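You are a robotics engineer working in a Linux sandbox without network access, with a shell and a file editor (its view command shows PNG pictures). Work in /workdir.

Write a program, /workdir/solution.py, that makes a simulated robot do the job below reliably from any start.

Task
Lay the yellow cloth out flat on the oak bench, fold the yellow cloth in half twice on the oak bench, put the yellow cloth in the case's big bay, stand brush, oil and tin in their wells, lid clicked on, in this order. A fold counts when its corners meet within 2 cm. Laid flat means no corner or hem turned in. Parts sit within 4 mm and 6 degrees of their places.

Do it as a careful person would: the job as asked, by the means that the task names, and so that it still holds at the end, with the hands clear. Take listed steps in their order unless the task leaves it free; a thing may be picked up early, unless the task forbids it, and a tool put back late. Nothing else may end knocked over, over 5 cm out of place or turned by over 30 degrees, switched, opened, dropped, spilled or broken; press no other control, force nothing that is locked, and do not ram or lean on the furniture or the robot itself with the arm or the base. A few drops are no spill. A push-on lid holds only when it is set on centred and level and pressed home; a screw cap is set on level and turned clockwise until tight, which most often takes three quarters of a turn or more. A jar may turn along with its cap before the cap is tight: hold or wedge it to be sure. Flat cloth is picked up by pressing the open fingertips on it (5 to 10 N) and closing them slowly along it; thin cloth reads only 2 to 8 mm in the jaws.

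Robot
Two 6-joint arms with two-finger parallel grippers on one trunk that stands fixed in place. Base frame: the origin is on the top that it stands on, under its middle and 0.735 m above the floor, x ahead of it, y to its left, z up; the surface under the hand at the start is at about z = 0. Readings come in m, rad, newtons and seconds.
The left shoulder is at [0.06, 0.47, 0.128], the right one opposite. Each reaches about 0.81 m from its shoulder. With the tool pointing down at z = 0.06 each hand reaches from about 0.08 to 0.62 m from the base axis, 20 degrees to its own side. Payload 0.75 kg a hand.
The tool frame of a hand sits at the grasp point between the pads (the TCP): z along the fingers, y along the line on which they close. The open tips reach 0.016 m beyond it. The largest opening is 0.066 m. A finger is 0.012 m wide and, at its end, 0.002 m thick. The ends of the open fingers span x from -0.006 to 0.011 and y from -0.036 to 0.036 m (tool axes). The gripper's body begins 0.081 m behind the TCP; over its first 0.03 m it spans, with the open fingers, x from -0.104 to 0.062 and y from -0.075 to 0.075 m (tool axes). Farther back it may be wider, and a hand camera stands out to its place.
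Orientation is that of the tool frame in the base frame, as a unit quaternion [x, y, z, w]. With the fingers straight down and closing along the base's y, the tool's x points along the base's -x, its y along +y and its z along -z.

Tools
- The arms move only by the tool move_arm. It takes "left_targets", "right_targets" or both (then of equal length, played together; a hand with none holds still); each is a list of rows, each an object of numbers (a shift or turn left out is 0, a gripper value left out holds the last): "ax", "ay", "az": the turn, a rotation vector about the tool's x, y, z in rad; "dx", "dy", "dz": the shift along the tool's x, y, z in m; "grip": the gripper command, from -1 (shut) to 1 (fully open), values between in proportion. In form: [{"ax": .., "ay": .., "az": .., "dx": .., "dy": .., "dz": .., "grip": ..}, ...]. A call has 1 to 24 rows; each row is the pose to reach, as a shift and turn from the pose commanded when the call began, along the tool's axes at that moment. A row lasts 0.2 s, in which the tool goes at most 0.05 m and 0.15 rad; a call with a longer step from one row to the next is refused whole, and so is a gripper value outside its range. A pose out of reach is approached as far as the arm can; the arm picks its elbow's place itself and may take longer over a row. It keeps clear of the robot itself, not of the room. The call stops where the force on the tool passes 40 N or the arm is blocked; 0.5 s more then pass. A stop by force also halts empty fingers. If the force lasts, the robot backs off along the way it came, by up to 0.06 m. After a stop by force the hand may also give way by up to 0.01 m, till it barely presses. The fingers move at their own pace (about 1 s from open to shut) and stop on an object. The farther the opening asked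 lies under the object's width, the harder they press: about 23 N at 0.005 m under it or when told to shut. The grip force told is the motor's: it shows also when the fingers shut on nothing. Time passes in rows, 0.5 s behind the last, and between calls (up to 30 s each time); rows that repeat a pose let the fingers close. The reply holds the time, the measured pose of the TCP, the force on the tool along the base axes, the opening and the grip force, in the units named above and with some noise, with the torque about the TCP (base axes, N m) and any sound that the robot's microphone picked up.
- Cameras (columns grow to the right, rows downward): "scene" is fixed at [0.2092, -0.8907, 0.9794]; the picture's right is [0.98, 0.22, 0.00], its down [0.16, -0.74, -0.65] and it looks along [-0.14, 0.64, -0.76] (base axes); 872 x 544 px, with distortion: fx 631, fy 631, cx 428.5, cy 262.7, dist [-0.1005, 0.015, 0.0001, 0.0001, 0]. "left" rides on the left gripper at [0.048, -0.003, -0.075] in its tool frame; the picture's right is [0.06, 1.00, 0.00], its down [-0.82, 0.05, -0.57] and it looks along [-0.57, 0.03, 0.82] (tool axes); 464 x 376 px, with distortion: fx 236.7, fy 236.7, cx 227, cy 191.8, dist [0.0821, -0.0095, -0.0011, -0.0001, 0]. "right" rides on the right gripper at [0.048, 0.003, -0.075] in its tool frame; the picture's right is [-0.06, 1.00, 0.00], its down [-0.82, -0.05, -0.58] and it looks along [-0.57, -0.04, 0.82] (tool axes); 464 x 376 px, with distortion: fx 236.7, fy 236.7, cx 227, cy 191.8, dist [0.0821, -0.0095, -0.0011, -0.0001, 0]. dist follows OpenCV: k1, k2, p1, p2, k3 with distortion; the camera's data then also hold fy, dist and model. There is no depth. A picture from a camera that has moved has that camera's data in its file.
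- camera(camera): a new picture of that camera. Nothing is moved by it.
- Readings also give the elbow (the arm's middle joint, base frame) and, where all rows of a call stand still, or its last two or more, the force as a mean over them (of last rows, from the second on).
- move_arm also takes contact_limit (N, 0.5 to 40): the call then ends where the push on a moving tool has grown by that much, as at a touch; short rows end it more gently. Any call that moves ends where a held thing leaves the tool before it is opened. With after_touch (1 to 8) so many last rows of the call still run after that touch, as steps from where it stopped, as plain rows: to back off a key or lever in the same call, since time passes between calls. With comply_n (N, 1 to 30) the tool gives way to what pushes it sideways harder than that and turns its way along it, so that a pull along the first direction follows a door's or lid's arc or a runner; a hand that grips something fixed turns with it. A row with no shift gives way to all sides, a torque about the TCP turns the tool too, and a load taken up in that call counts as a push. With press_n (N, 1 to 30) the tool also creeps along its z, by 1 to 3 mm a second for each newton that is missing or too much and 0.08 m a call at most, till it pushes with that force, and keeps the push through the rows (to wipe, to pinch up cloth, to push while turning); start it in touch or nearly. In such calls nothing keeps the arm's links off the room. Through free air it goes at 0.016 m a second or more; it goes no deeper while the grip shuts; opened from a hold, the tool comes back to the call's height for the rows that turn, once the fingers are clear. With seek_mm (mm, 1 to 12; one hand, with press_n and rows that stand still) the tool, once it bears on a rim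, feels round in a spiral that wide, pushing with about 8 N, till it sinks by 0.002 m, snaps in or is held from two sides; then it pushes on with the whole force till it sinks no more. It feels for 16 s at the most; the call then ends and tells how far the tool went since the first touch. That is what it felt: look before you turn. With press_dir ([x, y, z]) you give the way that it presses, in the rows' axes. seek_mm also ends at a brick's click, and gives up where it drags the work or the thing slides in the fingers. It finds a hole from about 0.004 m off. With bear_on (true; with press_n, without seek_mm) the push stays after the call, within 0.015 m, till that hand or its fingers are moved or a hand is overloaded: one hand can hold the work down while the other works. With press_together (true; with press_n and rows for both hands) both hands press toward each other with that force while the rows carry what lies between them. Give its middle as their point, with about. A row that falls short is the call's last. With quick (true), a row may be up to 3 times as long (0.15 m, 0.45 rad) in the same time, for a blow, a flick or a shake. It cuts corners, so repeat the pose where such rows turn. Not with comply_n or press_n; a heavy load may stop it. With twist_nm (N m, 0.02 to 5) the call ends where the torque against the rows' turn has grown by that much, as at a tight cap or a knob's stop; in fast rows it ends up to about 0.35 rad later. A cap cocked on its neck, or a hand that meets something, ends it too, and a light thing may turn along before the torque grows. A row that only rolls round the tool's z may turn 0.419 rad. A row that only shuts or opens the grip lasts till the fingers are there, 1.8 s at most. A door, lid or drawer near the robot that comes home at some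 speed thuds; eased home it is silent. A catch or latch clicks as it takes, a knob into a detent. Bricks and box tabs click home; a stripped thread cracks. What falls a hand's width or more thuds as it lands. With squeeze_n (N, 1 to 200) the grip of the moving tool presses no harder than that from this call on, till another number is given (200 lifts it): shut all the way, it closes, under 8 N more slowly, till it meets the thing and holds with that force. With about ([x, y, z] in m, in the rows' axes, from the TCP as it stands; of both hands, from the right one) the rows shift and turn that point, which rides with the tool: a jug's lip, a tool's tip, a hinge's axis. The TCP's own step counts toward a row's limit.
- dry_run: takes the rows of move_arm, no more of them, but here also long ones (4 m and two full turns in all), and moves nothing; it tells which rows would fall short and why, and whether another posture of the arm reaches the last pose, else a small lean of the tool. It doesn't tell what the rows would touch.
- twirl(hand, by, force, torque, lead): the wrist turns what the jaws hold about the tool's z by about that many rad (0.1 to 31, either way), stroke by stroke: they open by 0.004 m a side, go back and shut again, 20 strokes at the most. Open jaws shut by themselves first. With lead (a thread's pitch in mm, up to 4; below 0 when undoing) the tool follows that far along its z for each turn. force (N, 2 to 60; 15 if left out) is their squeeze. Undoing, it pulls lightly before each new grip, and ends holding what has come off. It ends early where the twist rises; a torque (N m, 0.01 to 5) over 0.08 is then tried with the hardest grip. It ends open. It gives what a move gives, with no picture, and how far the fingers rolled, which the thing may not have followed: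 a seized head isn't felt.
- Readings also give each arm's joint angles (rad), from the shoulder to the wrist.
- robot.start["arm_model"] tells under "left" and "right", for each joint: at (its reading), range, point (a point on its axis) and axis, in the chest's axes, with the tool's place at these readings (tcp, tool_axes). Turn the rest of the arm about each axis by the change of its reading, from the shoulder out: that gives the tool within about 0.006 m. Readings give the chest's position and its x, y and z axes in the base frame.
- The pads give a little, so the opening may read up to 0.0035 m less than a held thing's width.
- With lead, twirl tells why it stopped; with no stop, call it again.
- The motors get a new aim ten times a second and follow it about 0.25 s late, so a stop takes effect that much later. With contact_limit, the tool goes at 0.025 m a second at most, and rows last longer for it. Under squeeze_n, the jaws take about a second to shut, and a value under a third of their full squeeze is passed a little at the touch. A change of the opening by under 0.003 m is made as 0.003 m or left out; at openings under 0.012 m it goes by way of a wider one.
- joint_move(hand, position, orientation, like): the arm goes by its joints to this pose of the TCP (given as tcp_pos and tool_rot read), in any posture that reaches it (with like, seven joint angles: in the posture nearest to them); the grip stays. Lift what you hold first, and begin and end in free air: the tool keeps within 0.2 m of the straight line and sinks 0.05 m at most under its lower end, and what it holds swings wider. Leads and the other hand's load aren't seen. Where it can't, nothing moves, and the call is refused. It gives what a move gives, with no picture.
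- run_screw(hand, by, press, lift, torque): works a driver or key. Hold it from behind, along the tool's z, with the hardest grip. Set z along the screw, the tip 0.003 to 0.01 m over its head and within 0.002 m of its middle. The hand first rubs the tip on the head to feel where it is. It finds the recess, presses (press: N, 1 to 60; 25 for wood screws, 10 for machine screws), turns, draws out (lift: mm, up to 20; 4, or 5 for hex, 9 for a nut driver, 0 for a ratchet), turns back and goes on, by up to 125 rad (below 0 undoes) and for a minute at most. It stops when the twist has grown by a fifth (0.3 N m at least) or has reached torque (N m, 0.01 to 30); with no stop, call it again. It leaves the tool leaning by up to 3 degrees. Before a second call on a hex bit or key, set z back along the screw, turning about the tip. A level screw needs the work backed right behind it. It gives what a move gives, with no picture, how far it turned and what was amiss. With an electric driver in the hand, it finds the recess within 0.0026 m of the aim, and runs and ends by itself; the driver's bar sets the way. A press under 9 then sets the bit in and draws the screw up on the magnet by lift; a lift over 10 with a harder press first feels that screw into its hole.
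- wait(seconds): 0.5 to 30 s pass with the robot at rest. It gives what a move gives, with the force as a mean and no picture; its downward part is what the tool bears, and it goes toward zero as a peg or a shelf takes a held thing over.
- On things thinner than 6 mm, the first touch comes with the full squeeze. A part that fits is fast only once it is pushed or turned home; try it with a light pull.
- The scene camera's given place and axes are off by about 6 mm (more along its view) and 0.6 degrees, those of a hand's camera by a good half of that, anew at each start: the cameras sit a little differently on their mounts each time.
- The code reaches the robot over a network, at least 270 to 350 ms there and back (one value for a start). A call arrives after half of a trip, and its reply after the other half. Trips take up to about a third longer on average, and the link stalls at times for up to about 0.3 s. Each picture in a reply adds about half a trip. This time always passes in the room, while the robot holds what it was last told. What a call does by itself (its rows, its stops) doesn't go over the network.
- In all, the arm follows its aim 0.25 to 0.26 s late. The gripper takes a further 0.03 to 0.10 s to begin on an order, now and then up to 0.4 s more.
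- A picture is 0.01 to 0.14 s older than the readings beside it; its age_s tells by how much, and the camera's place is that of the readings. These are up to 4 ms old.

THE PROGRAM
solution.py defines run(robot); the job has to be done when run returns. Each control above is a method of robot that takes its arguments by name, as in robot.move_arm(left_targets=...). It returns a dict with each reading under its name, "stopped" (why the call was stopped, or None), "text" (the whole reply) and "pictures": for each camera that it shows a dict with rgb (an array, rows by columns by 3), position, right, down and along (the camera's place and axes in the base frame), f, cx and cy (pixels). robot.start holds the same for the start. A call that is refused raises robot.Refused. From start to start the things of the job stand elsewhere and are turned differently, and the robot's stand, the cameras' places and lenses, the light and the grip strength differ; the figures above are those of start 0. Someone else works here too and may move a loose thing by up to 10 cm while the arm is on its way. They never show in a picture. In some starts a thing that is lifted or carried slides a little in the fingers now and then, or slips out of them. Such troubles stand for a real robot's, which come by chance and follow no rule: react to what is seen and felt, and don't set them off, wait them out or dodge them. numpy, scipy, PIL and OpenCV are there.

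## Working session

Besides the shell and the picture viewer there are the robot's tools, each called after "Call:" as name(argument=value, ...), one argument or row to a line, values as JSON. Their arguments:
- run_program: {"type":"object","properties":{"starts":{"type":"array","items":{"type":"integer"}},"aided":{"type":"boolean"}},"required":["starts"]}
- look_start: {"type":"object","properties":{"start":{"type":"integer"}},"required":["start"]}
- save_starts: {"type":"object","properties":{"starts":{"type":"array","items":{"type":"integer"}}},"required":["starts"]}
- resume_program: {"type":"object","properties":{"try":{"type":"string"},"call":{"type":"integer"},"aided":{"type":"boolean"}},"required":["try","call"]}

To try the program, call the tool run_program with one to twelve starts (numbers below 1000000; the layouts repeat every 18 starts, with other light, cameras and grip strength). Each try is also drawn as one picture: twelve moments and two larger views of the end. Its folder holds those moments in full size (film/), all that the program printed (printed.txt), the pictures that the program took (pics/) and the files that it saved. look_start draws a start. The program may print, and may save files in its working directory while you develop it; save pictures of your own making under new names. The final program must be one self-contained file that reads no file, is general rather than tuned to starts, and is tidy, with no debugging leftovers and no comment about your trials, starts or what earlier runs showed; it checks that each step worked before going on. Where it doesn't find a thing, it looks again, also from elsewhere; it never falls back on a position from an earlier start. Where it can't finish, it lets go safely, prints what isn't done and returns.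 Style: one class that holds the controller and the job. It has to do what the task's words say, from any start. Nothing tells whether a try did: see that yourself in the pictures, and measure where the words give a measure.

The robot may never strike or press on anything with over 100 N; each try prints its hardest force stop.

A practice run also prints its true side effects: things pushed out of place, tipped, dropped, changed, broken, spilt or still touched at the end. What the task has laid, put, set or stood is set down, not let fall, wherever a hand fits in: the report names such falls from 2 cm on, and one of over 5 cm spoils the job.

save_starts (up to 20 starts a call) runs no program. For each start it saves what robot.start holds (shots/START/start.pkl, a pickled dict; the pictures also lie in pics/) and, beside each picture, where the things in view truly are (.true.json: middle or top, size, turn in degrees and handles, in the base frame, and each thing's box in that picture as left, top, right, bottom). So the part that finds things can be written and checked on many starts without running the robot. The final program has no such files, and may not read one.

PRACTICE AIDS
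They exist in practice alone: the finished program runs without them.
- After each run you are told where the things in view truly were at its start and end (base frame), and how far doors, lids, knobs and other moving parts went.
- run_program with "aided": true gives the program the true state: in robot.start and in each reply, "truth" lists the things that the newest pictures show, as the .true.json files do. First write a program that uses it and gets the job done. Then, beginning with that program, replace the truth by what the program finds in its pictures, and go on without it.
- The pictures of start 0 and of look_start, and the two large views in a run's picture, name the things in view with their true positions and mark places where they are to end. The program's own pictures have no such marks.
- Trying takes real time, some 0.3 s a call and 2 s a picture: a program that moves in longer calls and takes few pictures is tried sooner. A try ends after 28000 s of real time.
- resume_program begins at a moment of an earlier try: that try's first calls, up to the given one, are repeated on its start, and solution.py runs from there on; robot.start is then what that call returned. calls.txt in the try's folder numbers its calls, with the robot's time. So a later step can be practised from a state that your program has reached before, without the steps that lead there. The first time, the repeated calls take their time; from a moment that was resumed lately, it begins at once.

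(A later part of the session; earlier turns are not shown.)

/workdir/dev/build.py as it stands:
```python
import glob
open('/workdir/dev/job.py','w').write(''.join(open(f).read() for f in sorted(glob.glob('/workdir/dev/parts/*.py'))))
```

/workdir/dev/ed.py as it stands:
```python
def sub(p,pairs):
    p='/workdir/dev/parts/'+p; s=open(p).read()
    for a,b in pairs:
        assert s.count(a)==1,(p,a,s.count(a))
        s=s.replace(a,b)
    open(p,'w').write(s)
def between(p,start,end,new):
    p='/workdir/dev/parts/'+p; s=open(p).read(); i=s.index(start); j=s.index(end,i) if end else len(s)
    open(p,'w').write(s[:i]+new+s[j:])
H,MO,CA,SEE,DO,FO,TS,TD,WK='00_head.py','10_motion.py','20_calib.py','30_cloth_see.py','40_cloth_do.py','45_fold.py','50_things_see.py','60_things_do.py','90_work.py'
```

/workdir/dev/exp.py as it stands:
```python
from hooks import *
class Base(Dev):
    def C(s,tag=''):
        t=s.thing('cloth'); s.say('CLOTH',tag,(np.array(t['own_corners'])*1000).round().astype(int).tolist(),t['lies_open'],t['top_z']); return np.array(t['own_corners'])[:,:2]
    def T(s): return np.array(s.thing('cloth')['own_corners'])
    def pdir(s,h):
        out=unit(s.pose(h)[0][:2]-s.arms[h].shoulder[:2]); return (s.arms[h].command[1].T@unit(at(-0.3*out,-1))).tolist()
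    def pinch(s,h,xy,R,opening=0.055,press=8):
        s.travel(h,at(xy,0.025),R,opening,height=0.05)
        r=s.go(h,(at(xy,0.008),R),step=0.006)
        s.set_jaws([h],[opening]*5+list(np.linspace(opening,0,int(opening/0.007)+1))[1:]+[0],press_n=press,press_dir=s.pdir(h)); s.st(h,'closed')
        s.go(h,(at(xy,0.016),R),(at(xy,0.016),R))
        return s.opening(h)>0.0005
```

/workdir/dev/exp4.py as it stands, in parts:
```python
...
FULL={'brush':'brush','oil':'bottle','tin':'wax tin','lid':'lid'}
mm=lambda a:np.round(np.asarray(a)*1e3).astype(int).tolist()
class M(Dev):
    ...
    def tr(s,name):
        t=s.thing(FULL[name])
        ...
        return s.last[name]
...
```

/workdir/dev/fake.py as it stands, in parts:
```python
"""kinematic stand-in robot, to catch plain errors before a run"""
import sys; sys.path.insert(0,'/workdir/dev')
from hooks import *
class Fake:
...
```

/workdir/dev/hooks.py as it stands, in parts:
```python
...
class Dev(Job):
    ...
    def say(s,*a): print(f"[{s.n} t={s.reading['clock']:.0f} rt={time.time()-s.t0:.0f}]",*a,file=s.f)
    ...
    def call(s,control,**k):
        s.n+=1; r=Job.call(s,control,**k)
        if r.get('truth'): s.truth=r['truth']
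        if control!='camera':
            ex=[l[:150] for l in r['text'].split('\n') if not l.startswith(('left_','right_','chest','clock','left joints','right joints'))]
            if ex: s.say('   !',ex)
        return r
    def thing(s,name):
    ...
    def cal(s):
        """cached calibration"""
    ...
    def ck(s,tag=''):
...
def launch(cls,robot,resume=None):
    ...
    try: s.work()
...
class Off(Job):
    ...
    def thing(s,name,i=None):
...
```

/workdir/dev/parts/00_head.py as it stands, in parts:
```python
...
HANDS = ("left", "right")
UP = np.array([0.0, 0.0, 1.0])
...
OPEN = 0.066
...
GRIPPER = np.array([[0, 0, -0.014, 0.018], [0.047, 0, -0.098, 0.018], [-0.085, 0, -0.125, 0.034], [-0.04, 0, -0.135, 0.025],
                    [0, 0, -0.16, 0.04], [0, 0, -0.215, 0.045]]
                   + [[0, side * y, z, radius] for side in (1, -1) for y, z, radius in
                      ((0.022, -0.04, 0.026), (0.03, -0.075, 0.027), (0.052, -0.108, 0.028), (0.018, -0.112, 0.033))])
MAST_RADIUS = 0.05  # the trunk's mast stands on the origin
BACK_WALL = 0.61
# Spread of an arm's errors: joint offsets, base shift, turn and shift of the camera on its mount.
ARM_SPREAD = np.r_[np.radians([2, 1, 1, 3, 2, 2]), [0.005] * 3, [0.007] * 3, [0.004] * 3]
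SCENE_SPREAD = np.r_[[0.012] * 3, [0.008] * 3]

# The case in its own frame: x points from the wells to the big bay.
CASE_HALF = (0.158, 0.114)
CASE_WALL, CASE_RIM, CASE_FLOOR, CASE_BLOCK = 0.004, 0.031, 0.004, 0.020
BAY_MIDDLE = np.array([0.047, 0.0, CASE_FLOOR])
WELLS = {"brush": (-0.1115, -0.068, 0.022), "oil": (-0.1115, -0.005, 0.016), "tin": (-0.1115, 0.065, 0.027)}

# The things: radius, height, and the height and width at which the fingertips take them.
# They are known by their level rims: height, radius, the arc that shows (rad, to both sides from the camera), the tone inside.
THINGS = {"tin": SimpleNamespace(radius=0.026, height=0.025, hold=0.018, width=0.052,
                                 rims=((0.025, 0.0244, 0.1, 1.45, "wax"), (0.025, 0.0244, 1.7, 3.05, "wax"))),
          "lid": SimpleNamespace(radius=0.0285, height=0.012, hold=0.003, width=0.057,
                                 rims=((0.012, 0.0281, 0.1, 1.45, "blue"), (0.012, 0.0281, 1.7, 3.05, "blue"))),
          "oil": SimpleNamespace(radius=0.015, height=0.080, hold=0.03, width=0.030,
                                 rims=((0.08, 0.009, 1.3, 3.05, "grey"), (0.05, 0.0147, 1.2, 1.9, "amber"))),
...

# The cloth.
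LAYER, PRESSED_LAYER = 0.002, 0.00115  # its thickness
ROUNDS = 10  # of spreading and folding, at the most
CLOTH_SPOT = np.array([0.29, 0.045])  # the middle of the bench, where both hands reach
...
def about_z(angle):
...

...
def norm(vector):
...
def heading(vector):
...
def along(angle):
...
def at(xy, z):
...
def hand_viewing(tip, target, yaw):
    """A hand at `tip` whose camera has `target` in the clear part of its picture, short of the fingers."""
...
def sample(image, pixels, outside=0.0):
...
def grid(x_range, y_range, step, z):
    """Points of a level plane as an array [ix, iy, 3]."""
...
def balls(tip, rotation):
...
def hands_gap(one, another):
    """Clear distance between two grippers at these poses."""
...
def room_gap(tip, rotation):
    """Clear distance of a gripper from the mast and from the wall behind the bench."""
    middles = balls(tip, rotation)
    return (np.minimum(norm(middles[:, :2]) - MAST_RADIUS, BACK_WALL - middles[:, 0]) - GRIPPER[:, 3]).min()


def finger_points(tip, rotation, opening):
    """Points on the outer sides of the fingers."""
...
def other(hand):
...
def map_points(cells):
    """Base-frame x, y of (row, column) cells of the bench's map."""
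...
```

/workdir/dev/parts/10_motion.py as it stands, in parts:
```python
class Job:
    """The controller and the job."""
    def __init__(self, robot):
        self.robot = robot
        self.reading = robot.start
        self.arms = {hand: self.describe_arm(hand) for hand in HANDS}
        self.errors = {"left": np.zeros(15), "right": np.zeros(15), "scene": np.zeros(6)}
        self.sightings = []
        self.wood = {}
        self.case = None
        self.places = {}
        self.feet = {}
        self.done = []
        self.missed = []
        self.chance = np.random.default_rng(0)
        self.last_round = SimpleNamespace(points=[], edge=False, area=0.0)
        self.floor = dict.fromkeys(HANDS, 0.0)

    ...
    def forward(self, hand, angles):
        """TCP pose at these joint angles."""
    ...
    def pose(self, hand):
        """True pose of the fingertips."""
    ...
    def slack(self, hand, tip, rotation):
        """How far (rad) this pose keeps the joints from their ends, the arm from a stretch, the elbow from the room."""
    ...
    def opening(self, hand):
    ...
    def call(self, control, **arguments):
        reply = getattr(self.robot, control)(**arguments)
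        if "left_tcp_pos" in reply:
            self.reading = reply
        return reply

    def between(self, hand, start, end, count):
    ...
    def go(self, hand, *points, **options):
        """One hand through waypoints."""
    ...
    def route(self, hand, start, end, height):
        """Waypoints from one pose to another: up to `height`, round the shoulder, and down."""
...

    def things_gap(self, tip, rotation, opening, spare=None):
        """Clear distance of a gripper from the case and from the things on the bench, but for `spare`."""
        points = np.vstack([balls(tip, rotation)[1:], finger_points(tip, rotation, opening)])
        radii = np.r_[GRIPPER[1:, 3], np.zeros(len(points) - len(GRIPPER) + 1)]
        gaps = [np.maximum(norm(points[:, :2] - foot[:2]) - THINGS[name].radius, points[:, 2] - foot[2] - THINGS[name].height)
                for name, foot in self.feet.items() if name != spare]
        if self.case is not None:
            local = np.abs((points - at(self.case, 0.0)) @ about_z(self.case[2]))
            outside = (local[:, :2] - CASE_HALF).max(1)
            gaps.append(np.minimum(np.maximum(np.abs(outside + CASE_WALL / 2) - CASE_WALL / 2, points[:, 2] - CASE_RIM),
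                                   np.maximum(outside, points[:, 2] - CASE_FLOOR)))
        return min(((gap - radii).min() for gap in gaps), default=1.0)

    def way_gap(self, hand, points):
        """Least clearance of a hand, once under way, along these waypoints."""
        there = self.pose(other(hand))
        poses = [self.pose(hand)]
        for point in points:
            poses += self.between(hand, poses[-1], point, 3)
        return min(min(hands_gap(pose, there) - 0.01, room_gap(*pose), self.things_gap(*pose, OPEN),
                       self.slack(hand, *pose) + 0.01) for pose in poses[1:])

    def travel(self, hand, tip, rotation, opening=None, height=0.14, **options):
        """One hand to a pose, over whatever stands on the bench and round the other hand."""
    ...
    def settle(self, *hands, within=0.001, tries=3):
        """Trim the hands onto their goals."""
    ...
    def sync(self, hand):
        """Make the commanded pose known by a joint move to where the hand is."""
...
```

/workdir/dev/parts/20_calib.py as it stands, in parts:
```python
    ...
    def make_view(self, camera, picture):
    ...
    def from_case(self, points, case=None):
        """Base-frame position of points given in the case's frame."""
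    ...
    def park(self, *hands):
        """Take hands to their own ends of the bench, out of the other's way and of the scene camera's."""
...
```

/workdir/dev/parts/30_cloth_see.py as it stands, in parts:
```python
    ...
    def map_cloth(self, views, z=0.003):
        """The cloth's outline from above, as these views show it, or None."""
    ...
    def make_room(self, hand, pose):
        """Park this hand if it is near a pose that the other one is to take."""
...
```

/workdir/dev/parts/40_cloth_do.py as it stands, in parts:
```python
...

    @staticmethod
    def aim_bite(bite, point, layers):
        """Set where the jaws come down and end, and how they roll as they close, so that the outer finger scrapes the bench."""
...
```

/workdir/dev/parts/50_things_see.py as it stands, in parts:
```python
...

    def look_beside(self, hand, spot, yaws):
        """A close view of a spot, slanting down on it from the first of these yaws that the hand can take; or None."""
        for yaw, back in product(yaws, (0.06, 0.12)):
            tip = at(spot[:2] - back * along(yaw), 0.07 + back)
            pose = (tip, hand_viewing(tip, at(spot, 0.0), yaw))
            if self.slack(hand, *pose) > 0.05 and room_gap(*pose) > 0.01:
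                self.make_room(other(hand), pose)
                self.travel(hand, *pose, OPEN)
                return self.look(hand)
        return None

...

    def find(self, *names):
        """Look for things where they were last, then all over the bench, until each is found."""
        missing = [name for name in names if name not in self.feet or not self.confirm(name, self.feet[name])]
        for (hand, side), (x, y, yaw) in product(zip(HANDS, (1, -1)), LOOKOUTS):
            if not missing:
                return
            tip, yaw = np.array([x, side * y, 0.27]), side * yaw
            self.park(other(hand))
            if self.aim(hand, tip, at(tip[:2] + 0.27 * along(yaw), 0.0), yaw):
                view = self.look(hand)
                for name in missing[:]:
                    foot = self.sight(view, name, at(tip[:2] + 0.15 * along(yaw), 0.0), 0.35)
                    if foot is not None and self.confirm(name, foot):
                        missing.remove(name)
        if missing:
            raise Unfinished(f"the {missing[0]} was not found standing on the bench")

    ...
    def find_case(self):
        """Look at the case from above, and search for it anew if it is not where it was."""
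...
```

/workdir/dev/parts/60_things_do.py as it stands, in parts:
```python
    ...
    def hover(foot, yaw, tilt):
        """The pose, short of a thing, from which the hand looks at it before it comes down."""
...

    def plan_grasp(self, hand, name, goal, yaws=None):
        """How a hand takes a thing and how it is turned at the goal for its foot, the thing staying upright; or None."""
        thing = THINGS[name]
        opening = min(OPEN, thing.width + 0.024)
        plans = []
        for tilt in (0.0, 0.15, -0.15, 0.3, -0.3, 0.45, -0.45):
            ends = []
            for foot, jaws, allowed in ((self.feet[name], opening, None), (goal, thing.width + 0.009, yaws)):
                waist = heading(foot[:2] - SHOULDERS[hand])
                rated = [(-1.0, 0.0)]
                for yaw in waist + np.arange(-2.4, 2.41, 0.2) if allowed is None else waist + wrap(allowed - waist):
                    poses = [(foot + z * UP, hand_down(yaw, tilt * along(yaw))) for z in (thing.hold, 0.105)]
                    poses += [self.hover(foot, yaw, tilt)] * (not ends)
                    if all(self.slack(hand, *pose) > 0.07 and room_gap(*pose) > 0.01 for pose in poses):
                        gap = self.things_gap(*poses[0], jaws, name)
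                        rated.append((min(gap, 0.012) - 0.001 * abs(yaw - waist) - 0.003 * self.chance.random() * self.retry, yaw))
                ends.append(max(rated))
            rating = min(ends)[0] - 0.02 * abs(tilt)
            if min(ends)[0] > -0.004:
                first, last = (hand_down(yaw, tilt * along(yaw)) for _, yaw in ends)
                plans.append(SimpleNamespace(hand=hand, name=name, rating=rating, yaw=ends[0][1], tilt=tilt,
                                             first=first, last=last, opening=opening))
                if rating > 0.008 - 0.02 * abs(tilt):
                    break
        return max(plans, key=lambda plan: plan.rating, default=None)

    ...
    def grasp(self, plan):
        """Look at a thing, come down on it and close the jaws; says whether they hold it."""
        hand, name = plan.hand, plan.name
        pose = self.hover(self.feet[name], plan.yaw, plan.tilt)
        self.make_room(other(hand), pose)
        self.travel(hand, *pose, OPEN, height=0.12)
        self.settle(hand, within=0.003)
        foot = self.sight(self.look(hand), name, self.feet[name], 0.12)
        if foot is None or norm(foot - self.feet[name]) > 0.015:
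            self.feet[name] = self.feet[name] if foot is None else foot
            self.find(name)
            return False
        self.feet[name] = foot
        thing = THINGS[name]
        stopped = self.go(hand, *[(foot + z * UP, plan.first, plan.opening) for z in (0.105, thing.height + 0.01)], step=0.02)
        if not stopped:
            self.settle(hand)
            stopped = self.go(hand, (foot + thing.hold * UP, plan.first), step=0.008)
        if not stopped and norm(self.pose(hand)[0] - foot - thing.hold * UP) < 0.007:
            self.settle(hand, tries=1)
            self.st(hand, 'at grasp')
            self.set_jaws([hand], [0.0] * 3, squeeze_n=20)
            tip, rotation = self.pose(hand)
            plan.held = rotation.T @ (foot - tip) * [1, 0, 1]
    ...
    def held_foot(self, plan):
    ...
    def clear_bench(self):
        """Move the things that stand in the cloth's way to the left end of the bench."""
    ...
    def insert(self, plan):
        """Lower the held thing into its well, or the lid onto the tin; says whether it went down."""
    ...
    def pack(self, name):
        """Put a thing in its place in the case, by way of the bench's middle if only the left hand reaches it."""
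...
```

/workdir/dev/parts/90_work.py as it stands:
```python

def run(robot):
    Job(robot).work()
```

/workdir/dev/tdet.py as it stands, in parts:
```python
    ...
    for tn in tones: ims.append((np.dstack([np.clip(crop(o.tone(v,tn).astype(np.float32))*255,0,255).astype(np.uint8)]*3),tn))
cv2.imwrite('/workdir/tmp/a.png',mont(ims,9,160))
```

```bash
cd /workdir/dev; python3 - <<'EOF'
from ed import *
sub(H,[('''BACK_WALL = 0.61
''','''SHOULDERS = {"left": np.array([0.06, 0.47]), "right": np.array([0.06, -0.47])}
'''),
('''SCENE_SPREAD = np.r_[[0.012] * 3, [0.008] * 3]
''','''SCENE_SPREAD = np.r_[[0.012] * 3, [0.008] * 3]

# The bench.
BACK_WALL = 0.61
BENCH_MIDDLE, BENCH_HALF = np.array([0.19, 0.03]), np.array([0.35, 0.57])  # of the part where things may stand
LOOKOUTS = ((0.3, 0.42, -1.57), (0.22, 0.33, 0.0), (0.25, 0.24, -1.57), (0.32, 0.28, -2.6), (0.3, 0.22, 1.0), (0.16, 0.2, 0.0),
            (0.42, 0.36, -1.2))  # x, y and yaw of the left hand as it searches; the right one's are mirrored
STORE_SPOTS = [np.array(spot) for spot in product(np.arange(0.24, 0.48, 0.025), (0.4, 0.45, 0.5))]
RELAY_SPOTS = ((0.22, -0.02), (0.3, 0.0), (0.2, 0.06), (0.3, 0.05))  # which both hands reach
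'''),
('''
# The cloth.
''','''LID_SEAT = 0.016  # of the lid's lower rim over the tin's foot, once it has clicked

# The cloth.
'''),
('hold=0.018, width=0.052','hold=0.017, width=0.052'),('hold=0.003, width=0.057','hold=0.004, width=0.057'),('hold=0.03, width=0.030','hold=0.035, width=0.030'),
('''    """Clear distance of a gripper from the mast and from the wall behind the bench."""
    middles = balls(tip, rotation)
    return (np.minimum(norm(middles[:, :2]) - MAST_RADIUS, BACK_WALL - middles[:, 0]) - GRIPPER[:, 3]).min()
''','''    """Clear distance of a gripper from the mast, the shoulders and the wall behind the bench."""
    middles = balls(tip, rotation)
    body = tip + rotation @ [-0.021, 0.0, -0.11]
    local = (np.array([at(shoulder, min(body[2], 0.19)) for shoulder in SHOULDERS.values()]) - body) @ rotation
    return min((np.minimum(norm(middles[:, :2]) - MAST_RADIUS, BACK_WALL - middles[:, 0]) - GRIPPER[:, 3]).min(),
               norm(np.maximum(np.abs(local) - [0.083, 0.075, 0.015], 0.0)).min() - 0.062)
''')])
sub(MO,[('''        self.done = []
''','''        self.packed = []
        self.heap = None
        self.retry = False
        self.heard = ""
        self.done = []
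''')])
between(MO,'    def things_gap','    def way_gap','''    def clearance(self, points, spare=None):
        """Least distance of points from the case, the heap of cloth and the things on the bench, but for `spare`.

        A fourth column makes the points balls of that radius.
        """
        points, radii = points[:, :3], points[:, 3:].sum(1)
        gaps = [np.maximum(norm(points[:, :2] - foot[:2]) - THINGS[name].radius, points[:, 2] - foot[2] - THINGS[name].height) - radii
                for name, foot in self.feet.items() if name != spare and (name, spare) != ("tin", "lid")]
        if self.case is not None:
            local = np.abs((points - at(self.case, 0.0)) @ about_z(self.case[2]))
            outside = (local[:, :2] - CASE_HALF).max(1)
            gaps.append(np.minimum(np.maximum(np.abs(outside + CASE_WALL / 2) - CASE_WALL / 2, points[:, 2] - CASE_RIM),
                                   np.maximum(outside, points[:, 2] - CASE_FLOOR)) - radii)
        if self.heap is not None:
            cells = (points[:, :2] - map_points((0, 0))) * 1000
            gaps.append(np.maximum(np.maximum(sample(self.heap, cells[:, ::-1], 1.0), points[:, 2] - 0.035) - radii, 0.002))
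        return min((gap.min() for gap in gaps), default=1.0)

    def things_gap(self, tip, rotation, opening, spare=None):
        """The clearance of a gripper."""
        return min(self.clearance(np.c_[balls(tip, rotation), GRIPPER[:, 3]][1:], spare),
                   self.clearance(finger_points(tip, rotation, opening), spare))

''')
sub(MO,[('''            self.reading = reply
        return reply''','''            self.reading = reply
            self.heard += reply["text"].partition("heard:")[2]
        return reply''')])
EOF
python3 build.py
cat > exp5.py <<'EOF'
from exp4 import *
class P(M):
    def tt(s,plan,tag):
        name=plan.name
        try: t=s.tr(name)
        except Exception: return s.say('no truth',name)
        f=at(t['centre'],t['foot_top_z'][0]); line=f'{tag} {name} true {mm(f)} tilt {t["tilt"]} model {mm(s.held_foot(plan))} open {s.opening(plan.hand)} F {s.reading[plan.hand+"_force"]}'
        c=s.thing('care case')
        if c and f[1]<-.15:
            cs=np.r_[c['centre'][:2],np.radians(c['yaw']+90)]
            if name=='lid' and s.thing('wax tin'): g=np.array(s.thing('wax tin')['centre'])
            else: g=s.from_case([*WELLS[name if name!='lid' else 'tin'][:2],0],cs)
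            line+=f' OFF {mm((f-g)[:2])} case {mm(cs[:2])},{c["yaw"]}'
        s.say(line)
    def things(s):
        for n in THINGS:
            t=s.thing(FULL[n]); s.say('  final',n,t and (mm(t['centre']),t['tilt'],t['foot_top_z']),'model',mm(s.feet.get(n,np.zeros(3))))
EOF
cat > t13.py <<'EOF'
# dry check of the things' handling with a kinematic robot and faked sight
import sys; sys.path.insert(0,'/workdir/dev'); sys.path.insert(0,'/workdir')
from fake import *
from exp5 import *
import json,glob
os.chdir('/workdir/tmp')
LAY=pickle.load(open('/workdir/dev/layouts.pkl','rb')) if os.path.exists('/workdir/dev/layouts.pkl') else None
class E(P):
    def tt(s,*a): pass
    def sight(s,v,name,near,reach,standing=True):
        if name=='brush' and reach==0.01: return None
        return np.array(near,float)
    def follow_case(s,*a): return True
    def in_place(s,p): return True
    def holds(s,p): return True
    def click_lid(s,p): return Job.click_lid(s,p) or True
    def look(s,c):
        return s.__dict__.setdefault('vv',{}).get(c) or s.vv.setdefault(c,Job.look(s,c))
    def move(s,ways,**k):
        Q={h:[s.pose(h)] for h in HANDS}
        for pts in zip(*ways.values()):
            for h in HANDS: Q[h]+=s.between(h,Q[h][-1],(np.asarray(pts[list(ways).index(h)][0],float),pts[list(ways).index(h)][1]),3) if h in ways else [Q[h][-1]]*3
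        g=min(hands_gap(a,b) for a,b in zip(*Q.values())); r=min(room_gap(*p) for h in ways for p in Q[h]); k2=min(s.slack(h,*p) for h in ways for p in Q[h])
        if g<.014 or r<.006 or k2<.02: s.say('TIGHT',sys._getframe(2).f_code.co_name,sys._getframe(3).f_code.co_name,round(g,3),round(r,3),round(k2,2))
        return Job.move(s,ways,**k)
    def command_for(s,hand,angles,before): return s.forward(hand,angles)
    def work(s):
        s.case=np.array([.24,-.29,0.]); 
        for h in HANDS: s.sync(h)
        s.park(*HANDS)
        for n in THINGS:
            t=[t for f in glob.glob(f'/workdir/shots/{K}/pics/*.true.json') for T in [json.load(open(f))] for t in (T if isinstance(T,list) else T['things']) if t['name'].endswith(FULL[n])]
            s.feet[n]=at(t[0]['centre'],0) if t else at((0.1+.1*len(s.feet),.25),0)
        s.say(s.feet); s.clear_bench(); s.say(s.feet)
        for n in ('brush','oil','tin','lid'): s.pack(n)
for K in eval(sys.argv[1]):
    t=time.time(); launch(E,Fake(K)); L=open('log.txt').read(); print(K,round(time.time()-t),L.split('\n')[-2]); print(''.join(l+'\n' for l in L.split('\n') if 'TIGHT' in l or 'tight' in l)[:900],end='')
EOF
python3 t13.py "[5]"; cut -c1-220 ../tmp/log.txt | grep -v "pic \|at grasp\|in hand\|press"
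```

```text
5 2 [129 t=282 rt=2] END
[1 t=0 rt=0]    ! ['']
[2 t=0 rt=0]    ! ['']
[3 t=3 rt=0]    ! ['']
[4 t=4 rt=0]    ! ['']
[4 t=4 rt=0] {'tin': array([0.04 , 0.143, 0.   ]), 'lid': array([0.352, 0.395, 0.   ]), 'oil': array([0.092, 0.254, 0.   ]), 'brush': array([0.123, 0.165, 0.   ])}
[5 t=4 rt=0] shift oil left [0.092 0.254 0.   ] [0.24 0.4  0.  ] -0.22 0.0 0.0108
[6 t=8 rt=0]    ! ['']
[8 t=10 rt=0]    ! ['']
[9 t=12 rt=0]    ! ['']
[10 t=13 rt=0]    ! ['']
[10 t=13 rt=0] carry [np.float64(0.013), np.float64(0.014), np.float64(2.014), np.float64(0.023), np.float64(8.015)]
[11 t=17 rt=0]    ! ['']
[12 t=18 rt=0]    ! ['']
[13 t=20 rt=0]    ! ['']
[14 t=22 rt=0]    ! ['']
[14 t=22 rt=0] shift brush left [0.123 0.165 0.   ] [0.24 0.5  0.  ] -1.37 0.0 0.012
[15 t=25 rt=0]    ! ['']
[16 t=26 rt=0]    ! ['']
[17 t=28 rt=0]    ! ['']
[18 t=30 rt=0]    ! ['']
[18 t=30 rt=0] carry [np.float64(0.031), np.float64(0.019), np.float64(0.043), np.float64(0.025), np.float64(0.02)]
[19 t=34 rt=0]    ! ['']
[20 t=38 rt=0]    ! ['']
[21 t=39 rt=0]    ! ['']
[22 t=40 rt=0]    ! ['']
[23 t=42 rt=0]    ! ['']
[23 t=42 rt=0] shift tin left [0.04  0.143 0.   ] [0.34 0.5  0.  ] -1.03 0.0 0.0114
[24 t=46 rt=0]    ! ['']
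[25 t=49 rt=0]    ! ['']
[26 t=50 rt=0]    ! ['']
[27 t=51 rt=0]    ! ['']
[27 t=51 rt=1] carry [np.float64(0.02), np.float64(0.025), np.float64(0.02), np.float64(0.028), np.float64(0.042)]
[28 t=55 rt=1]    ! ['']
[29 t=59 rt=1]    ! ['']
[30 t=60 rt=1]    ! ['']
[31 t=62 rt=1]    ! ['']
[32 t=64 rt=1]    ! ['']
[32 t=64 rt=1] {'lid': array([0.352, 0.395, 0.   ]), 'oil': array([0.24, 0.4 , 0.  ]), 'brush': array([0.24, 0.5 , 0.  ]), 'tin': array([0.34, 0.5 , 0.  ])}
[32 t=64 rt=1] shift brush left [0.24 0.5  0.  ] [ 0.22 -0.02  0.  ] 0.17 0.0 0.012
[33 t=66 rt=1]    ! ['']
[34 t=68 rt=1]    ! ['']
[35 t=69 rt=1]    ! ['']
[36 t=71 rt=1]    ! ['']
[36 t=71 rt=1] carry [np.float64(0.019), np.float64(0.023), np.float64(0.02), np.float64(0.023), np.float64(0.039)]
[37 t=76 rt=1]    ! ['']
[38 t=80 rt=1]    ! ['']
[39 t=82 rt=1]    ! ['']
[40 t=83 rt=1]    ! ['']
[41 t=85 rt=1]    ! ['']
[42 t=89 rt=1]    ! ['']
[42 t=89 rt=1] seat brush [ 0.22 -0.02  0.  ] 1.23 -0.15 0.009 1.0
[43 t=94 rt=1]    ! ['']
[45 t=96 rt=1]    ! ['']
[46 t=98 rt=1]    ! ['']
[47 t=99 rt=1]    ! ['']
[47 t=99 rt=1] carry [np.float64(0.033), np.float64(0.029), np.float64(0.037), np.float64(0.027), np.float64(0.04)]
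[48 t=103 rt=1]    ! ['']
[49 t=106 rt=1]    ! ['']
[50 t=107 rt=1]    ! ['']
[51 t=109 rt=1]    ! ['']
[52 t=110 rt=1]    ! ['']
[53 t=112 rt=1]    ! ['']
[54 t=113 rt=1]    ! ['']
[55 t=115 rt=1]    ! ['']
[56 t=116 rt=1]    ! ['']
[56 t=116 rt=1] shift oil left [0.24 0.4  0.  ] [ 0.22 -0.02  0.  ] -0.37 0.0 0.012
[57 t=119 rt=1]    ! ['']
[58 t=120 rt=1]    ! ['']
[59 t=122 rt=1]    ! ['']
[60 t=124 rt=1]    ! ['']
[60 t=124 rt=1] carry [np.float64(0.013), np.float64(0.014), np.float64(0.014), np.float64(0.015), np.float64(0.015)]
[61 t=127 rt=1]    ! ['']
[62 t=130 rt=1]    ! ['']
[63 t=132 rt=1]    ! ['']
[64 t=133 rt=1]    ! ['']
[65 t=135 rt=1]    ! ['']
[66 t=140 rt=1]    ! ['']
[66 t=140 rt=1] seat oil [ 0.22 -0.02  0.  ] 1.23 0.0 0.0118 1.4
[67 t=143 rt=1]    ! ['']
[68 t=144 rt=1]    ! ['']
[69 t=146 rt=1]    ! ['']
[70 t=148 rt=1]    ! ['']
[70 t=148 rt=1] carry [np.float64(0.03), np.float64(0.025), np.float64(0.034), np.float64(0.024), np.float64(0.039)]
[71 t=151 rt=1]    ! ['']
[72 t=154 rt=1]    ! ['']
[73 t=155 rt=1]    ! ['']
[74 t=157 rt=1]    ! ['']
[75 t=158 rt=1]    ! ['']
[76 t=160 rt=1]    ! ['']
[77 t=161 rt=1]    ! ['']
[78 t=163 rt=1]    ! ['']
[79 t=164 rt=1]    ! ['']
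[79 t=164 rt=1] shift tin left [0.34 0.5  0.  ] [ 0.22 -0.02  0.  ] 0.11 0.0 0.012
[80 t=166 rt=1]    ! ['']
[81 t=169 rt=1]    ! ['']
[82 t=170 rt=1]    ! ['']
[83 t=171 rt=1]    ! ['']
[83 t=171 rt=1] carry [np.float64(0.019), np.float64(0.016), np.float64(0.023), np.float64(0.014), np.float64(0.024)]
[84 t=176 rt=1]    ! ['']
[85 t=181 rt=1]    ! ['']
[86 t=185 rt=1]    ! ['']
[87 t=186 rt=1]    ! ['']
[88 t=188 rt=1]    ! ['']
[89 t=190 rt=1]    ! ['']
[90 t=194 rt=1]    ! ['']
[90 t=194 rt=1] seat tin [ 0.22 -0.02  0.  ] 1.23 0.0 0.0035 0.79
[91 t=197 rt=1]    ! ['']
[92 t=199 rt=1]    ! ['']
[93 t=201 rt=1]    ! ['']
[94 t=202 rt=1]    ! ['']
[94 t=202 rt=1] carry [np.float64(0.027), np.float64(0.023), np.float64(0.035), np.float64(0.022), np.float64(0.05)]
[95 t=207 rt=2]    ! ['']
[96 t=208 rt=2]    ! ['']
[97 t=209 rt=2]    ! ['']
[98 t=211 rt=2]    ! ['']
[99 t=212 rt=2]    ! ['']
[100 t=214 rt=2]    ! ['']
[101 t=216 rt=2]    ! ['']
[102 t=217 rt=2]    ! ['']
[102 t=217 rt=2] shift lid left [0.352 0.395 0.   ] [ 0.22 -0.02  0.  ] -0.25 0.0 0.012
[103 t=219 rt=2]    ! ['']
[104 t=222 rt=2]    ! ['']
[105 t=223 rt=2]    ! ['']
[106 t=225 rt=2]    ! ['']
[107 t=229 rt=2]    ! ['']
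[107 t=229 rt=2] carry [np.float64(0.013), np.float64(0.014), np.float64(0.014), np.float64(0.015), np.float64(0.015)]
[108 t=232 rt=2]    ! ['']
[109 t=235 rt=2]    ! ['']
[110 t=237 rt=2]    ! ['']
[111 t=238 rt=2]    ! ['']
[112 t=240 rt=2]    ! ['']
[113 t=245 rt=2]    ! ['']
[113 t=245 rt=2] seat lid [ 0.22 -0.02  0.  ] 1.23 0.0 0.0045 0.79
[114 t=249 rt=2]    ! ['']
[115 t=252 rt=2]    ! ['']
[116 t=253 rt=2]    ! ['']
[117 t=255 rt=2]    ! ['']
[117 t=255 rt=2] carry [np.float64(0.027), np.float64(0.023), np.float64(0.035), np.float64(0.022), np.float64(0.05)]
[118 t=259 rt=2]    ! ['']
[119 t=260 rt=2]    ! ['']
[120 t=262 rt=2]    ! ['']
[121 t=263 rt=2]    ! ['']
[122 t=264 rt=2]    ! ['']
[123 t=267 rt=2]    ! ['']
[124 t=268 rt=2]    ! ['']
[125 t=271 rt=2]    ! ['']
[126 t=274 rt=2]    ! ['']
[127 t=277 rt=2]    ! ['']
[128 t=280 rt=2]    ! ['']
[129 t=282 rt=2]    ! ['']
[129 t=282 rt=2] END
```

```bash
cd /workdir/dev; python3 - <<'EOF'
s=open('hooks.py').read()
s=s.replace("if not l.startswith(('left_'","if l and not l.startswith(('left_'")
open('hooks.py','w').write(s)
EOF
python3 t13.py "range(18)" 2>&1 | cut -c1-200; cat l.sh
```

```text
0 2 [129 t=277 rt=2] END
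1 2 [128 t=274 rt=2] END
2 2 [126 t=270 rt=2] END
3 2 [119 t=252 rt=2] END
4 2 [128 t=279 rt=2] END
5 2 [129 t=282 rt=2] END
6 2 [121 t=262 rt=2] END
       ~~~~~~^^
  File "/workdir/dev/t13.py", line 34, in work
    s.say(s.feet); s.clear_bench(); s.say(s.feet)
                   ~~~~~~~~~~~~~^^
  File "/workdir/dev/job.py", line 1719, in clear_bench
    self.shift(name, sorted(STORE_SPOTS, key=lambda spot: norm(spot - self.feet[name][:2]) - 0.7 * spot[1]))
    ~~~~~~~~~~^^^^^^^^^^^^^^^^^^^^^^^^^^^^^^^^^^^^^^^^^^^^^^^^^^^^^^^^^^^^^^^^^^^^^^^^^^^^^^^^^^^^^^^^^^^^^^
  File "/workdir/dev/job.py", line 1696, in shift
    raise Unfinished(f"the {name} stands where no hand can take it")
job.Unfinished: the brush stands where no hand can take it

7 1 [5 t=4 rt=1] END
8 2 [118 t=252 rt=2] END
Traceback (most recent call last):
  File "/workdir/dev/hooks.py", line 62, in launch
    try: s.work()
         ~~~~~~^^
  File "/workdir/dev/t13.py", line 35, in work
    for n in ('brush','oil','tin','lid'): s.pack(n)
                                          ~~~~~~^^^
  File "/workdir/dev/job.py", line 1845, in pack
    self.shift(name, RELAY_SPOTS)
    ~~~~~~~~~~^^^^^^^^^^^^^^^^^^^
  File "/workdir/dev/job.py", line 1696, in shift
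    raise Unfinished(f"the {name} stands where no hand can take it")
job.Unfinished: the oil stands where no hand can take it

9 2 [54 t=109 rt=2] END
Traceback (most recent call last):
  File "/workdir/dev/hooks.py", line 62, in launch
    try: s.work()
         ~~~~~~^^
  File "/workdir/dev/t13.py", line 35, in work
    for n in ('brush','oil','tin','lid'): s.pack(n)
                                          ~~~~~~^^^
  File "/workdir/dev/job.py", line 1845, in pack
    self.shift(name, RELAY_SPOTS)
    ~~~~~~~~~~^^^^^^^^^^^^^^^^^^^
  File "/workdir/dev/job.py", line 1696, in shift
    raise Unfinished(f"the {name} stands where no hand can take it")
job.Unfinished: the tin stands where no hand can take it

10 2 [77 t=148 rt=2] END
11 2 [136 t=295 rt=2] END
12 2 [127 t=272 rt=2] END
13 2 [127 t=268 rt=2] END
14 2 [118 t=246 rt=2] END
15 2 [130 t=281 rt=2] END
16 2 [126 t=265 rt=2] END
17 2 [126 t=267 rt=2] END
#!/bin/bash
# l.sh RUN [pattern to drop]
grep -v "  pic \|CHECKPOINT" /workdir/runs/$1*/log.txt | grep -v "${2:-zzzz}" | sed -E 's/ t=[0-9]+ rt=[0-9]+//; s/, /,/g; s/ +/ /g' | cut -c1-170
```

```bash
cd /workdir/dev; python3 - <<'EOF'
from ed import *
between(TS,'    def look_beside','    def find(self','''    def look_beside(self, hand, spot, yaw):
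        """A close view that slants down on a spot, from as near to this yaw as the hand can take it; or None."""
        for shift, back in product((0.0, 0.4, -0.4, 0.8, -0.8, 1.3, -1.3, 1.9, -1.9, 2.5, -2.5), (0.03, 0.08)):
            tip = at(spot[:2] - back * along(yaw + shift), 0.075 + back)
            pose = (tip, hand_viewing(tip, at(spot, 0.0), yaw + shift))
            if self.slack(hand, *pose) > 0.05 and room_gap(*pose) > 0.01:
                self.make_room(other(hand), pose)
                self.travel(hand, *pose, OPEN, height=0.11)
                return self.look(hand)
        return None

    def confirm(self, name, foot):
        """Look closely, from two sides if need be, where a thing seems to be; notes its place if it is there."""
        hand = "left" if foot[1] > -0.03 else "right"
        for shift in (0.0, 1.1 if hand == "left" else -1.1):
            view = self.look_beside(hand, foot, heading(foot[:2] - SHOULDERS[hand]) + shift)
            seen = view and self.sight(view, name, foot, 0.12 if name in self.feet else 0.04)
            if seen is not None:
                self.feet[name] = seen
                return True
        self.feet.pop(name, None)
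        return False

''')
between(TD,'    @staticmethod\n    def hover','    def plan_grasp','')
sub(TD,[('''                    poses += [self.hover(foot, yaw, tilt)] * (not ends)
''',''),
('''        pose = self.hover(self.feet[name], plan.yaw, plan.tilt)
        self.make_room(other(hand), pose)
        self.travel(hand, *pose, OPEN, height=0.12)
        self.settle(hand, within=0.003)
        foot = self.sight(self.look(hand), name, self.feet[name], 0.12)
''','''        view = self.look_beside(hand, self.feet[name], plan.yaw)
        foot = view and self.sight(view, name, self.feet[name], 0.12)
'''),
('''        stopped = self.go(hand, *[(foot + z * UP, plan.first, plan.opening) for z in (0.105, thing.height + 0.01)], step=0.02)
''','''        above = self.route(hand, self.pose(hand), (foot + (thing.height + 0.01) * UP, plan.first), 0.105)
        stopped = self.go(hand, *[(*point, plan.opening) for point in above], step=0.02)
''')])
EOF
python3 build.py; python3 t13.py "range(18)" 2>&1 | cut -c1-200 | grep -v "^ "
```

```text
0 2 [128 t=275 rt=2] END
1 2 [128 t=274 rt=2] END
2 2 [126 t=268 rt=2] END
3 2 [119 t=253 rt=2] END
4 2 [126 t=272 rt=2] END
[79 t=161 rt=1] TIGHT grasp shift 0.438 -0.003 0.05
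5 3 [129 t=281 rt=3] END
6 2 [120 t=256 rt=2] END
[16 t=28 rt=0] TIGHT grasp shift 0.595 -0.012 0.46
7 2 [127 t=269 rt=2] END
[7 t=8 rt=0] TIGHT grasp shift 0.768 0.027 0.02
8 2 [118 t=249 rt=2] END
9 2 [127 t=275 rt=2] END
[7 t=8 rt=0] TIGHT grasp shift 0.702 0.023 -0.01
10 2 [127 t=267 rt=2] END
[78 t=149 rt=1] TIGHT grasp shift 0.61 -0.006 0.37
11 2 [136 t=291 rt=2] END
12 2 [127 t=272 rt=2] END
13 2 [127 t=267 rt=2] END
14 2 [118 t=246 rt=2] END
[92 t=181 rt=1] TIGHT grasp shift 0.478 0.004 0.09
15 2 [130 t=278 rt=2] END
16 2 [126 t=262 rt=2] END
17 2 [126 t=266 rt=2] END
[78 t=154 rt=1] TIGHT grasp shift 0.516 -0.009 0.11
```

```bash
cd /workdir/dev; python3 - <<'EOF'
from ed import *
sub(TD,[('''        above = self.route(hand, self.pose(hand), (foot + (thing.height + 0.01) * UP, plan.first), 0.105)
        stopped = self.go(hand, *[(*point, plan.opening) for point in above], step=0.02)
''','''        stopped = (self.travel(hand, foot + 0.105 * UP, plan.first, plan.opening, height=0.105)
                   or self.go(hand, (foot + (thing.height + 0.01) * UP, plan.first), step=0.02))
''')])
EOF
python3 build.py; python3 t13.py "[5,7,8,10,11,15,17]" 2>&1 | cut -c1-200 | grep -v "^ "
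cat > ../solution.py <<'EOF'
import sys; sys.path.insert(0,'/workdir/dev')
from exp5 import *
class Exp(P):
    def work(s):
        s.cal()
        s.find(*THINGS)
        for n in THINGS:
            try: s.say('FOUND',n,mm(s.feet[n]),'true',mm(s.tr(n)['centre']))
            except Exception: pass
        s.clear_bench(); s.ck('cleared')
        s.park(*HANDS); cl=s.map_cloth([s.look('scene')],0.01); heap=cv2.distanceTransform(1-cl.mask,cv2.DIST_L2,3)*.001
        G=grid((.13,.4),(-.12,.12),.01,0).reshape(-1,3)[:,:2]; G=G[(norm(G-SHOULDERS['left'])<.58)&(norm(G-SHOULDERS['right'])<.58)&(norm(G)>.16)]
        d=sample(heap,((G-map_points((0,0)))*1000)[:,::-1]); s.say('relay',G[d.argmax()],d.max())
        if d.max()<0.04: 
            s.say('no relay room'); return
        J.RELAY_SPOTS=[G[d.argmax()]]; s.heap=heap
        s.find_case()
        for n in ('brush','oil','tin','lid'): s.pack(n); s.ck(n)
        s.park(*HANDS); s.look('scene'); s.things()
def run(robot): launch(Exp,robot)
EOF
cat > trelay.py <<'EOF'
from hooks import *
import json,glob
for k in range(18):
    st=pickle.load(open(f'/workdir/shots/{k}/start.pkl','rb'))
    class R: start=st
    j=Job(R); v=j.make_view('scene',st['pictures']['scene']); cl=j.map_cloth([v],.01); heap=cv2.distanceTransform(1-cl.mask,cv2.DIST_L2,3)*.001
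    G=grid((.13,.4),(-.12,.12),.01,0).reshape(-1,3)[:,:2]; G=G[(norm(G-SHOULDERS['left'])<.58)&(norm(G-SHOULDERS['right'])<.58)&(norm(G)>.16)]
    d=sample(heap,((G-map_points((0,0)))*1000)[:,::-1]); print(k,G[d.argmax()],d.max().round(3),end='; ')
EOF
python3 trelay.py
```

```text
5 2 [140 t=290 rt=2] END
7 2 [138 t=278 rt=2] END
[7 t=8 rt=0] TIGHT travel grasp 0.768 0.027 0.02
8 2 [128 t=258 rt=2] END
10 2 [138 t=276 rt=2] END
11 3 [148 t=301 rt=3] END
15 2 [141 t=287 rt=2] END
17 2 [137 t=275 rt=2] END
0 [ 0.13 -0.1 ] 0.112; 1 [ 0.13 -0.1 ] 0.096; 2 [ 0.39 -0.  ] 0.137; 3 [ 0.13 -0.1 ] 0.143; 4 [ 0.39 -0.  ] 0.109; 5 [ 0.13 -0.1 ] 0.107; 6 [ 0.13 -0.1 ] 0.101; 7 [ 0.39 -0.  ] 0.052; 8 [ 0.39 -0.  ] 0.166; 9 [ 0.13 -0.1 ] 0.134; 10 [ 0.13 -0.1 ] 0.082; 11 [ 0.13 -0.1 ] 0.079; 12 [ 0.13 -0.1 ] 0.125; 13 [ 0.39 -0.  ] 0.067; 14 [0.13 0.1 ] 0.094; 15 [ 0.39 -0.  ] 0.085; 16 [ 0.39 -0.  ] 0.085; 17 [ 0.13 -0.1 ] 0.109; 
```

```bash
cd /workdir; sed -i "s/d=sample(heap,((G-map_points((0,0)))\*1000)\[:,::-1\]); s.say/d=np.minimum(sample(heap,((G-map_points((0,0)))*1000)[:,::-1]),.07)-.05*norm(G-[.22,-.02]); s.say/" solution.py; grep -n "minimum" solution.py | cut -c1-80
```

```text
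13:        d=np.minimum(sample(heap,((G-map_points((0,0)))*1000)[:,::-1]),.07)-.
```

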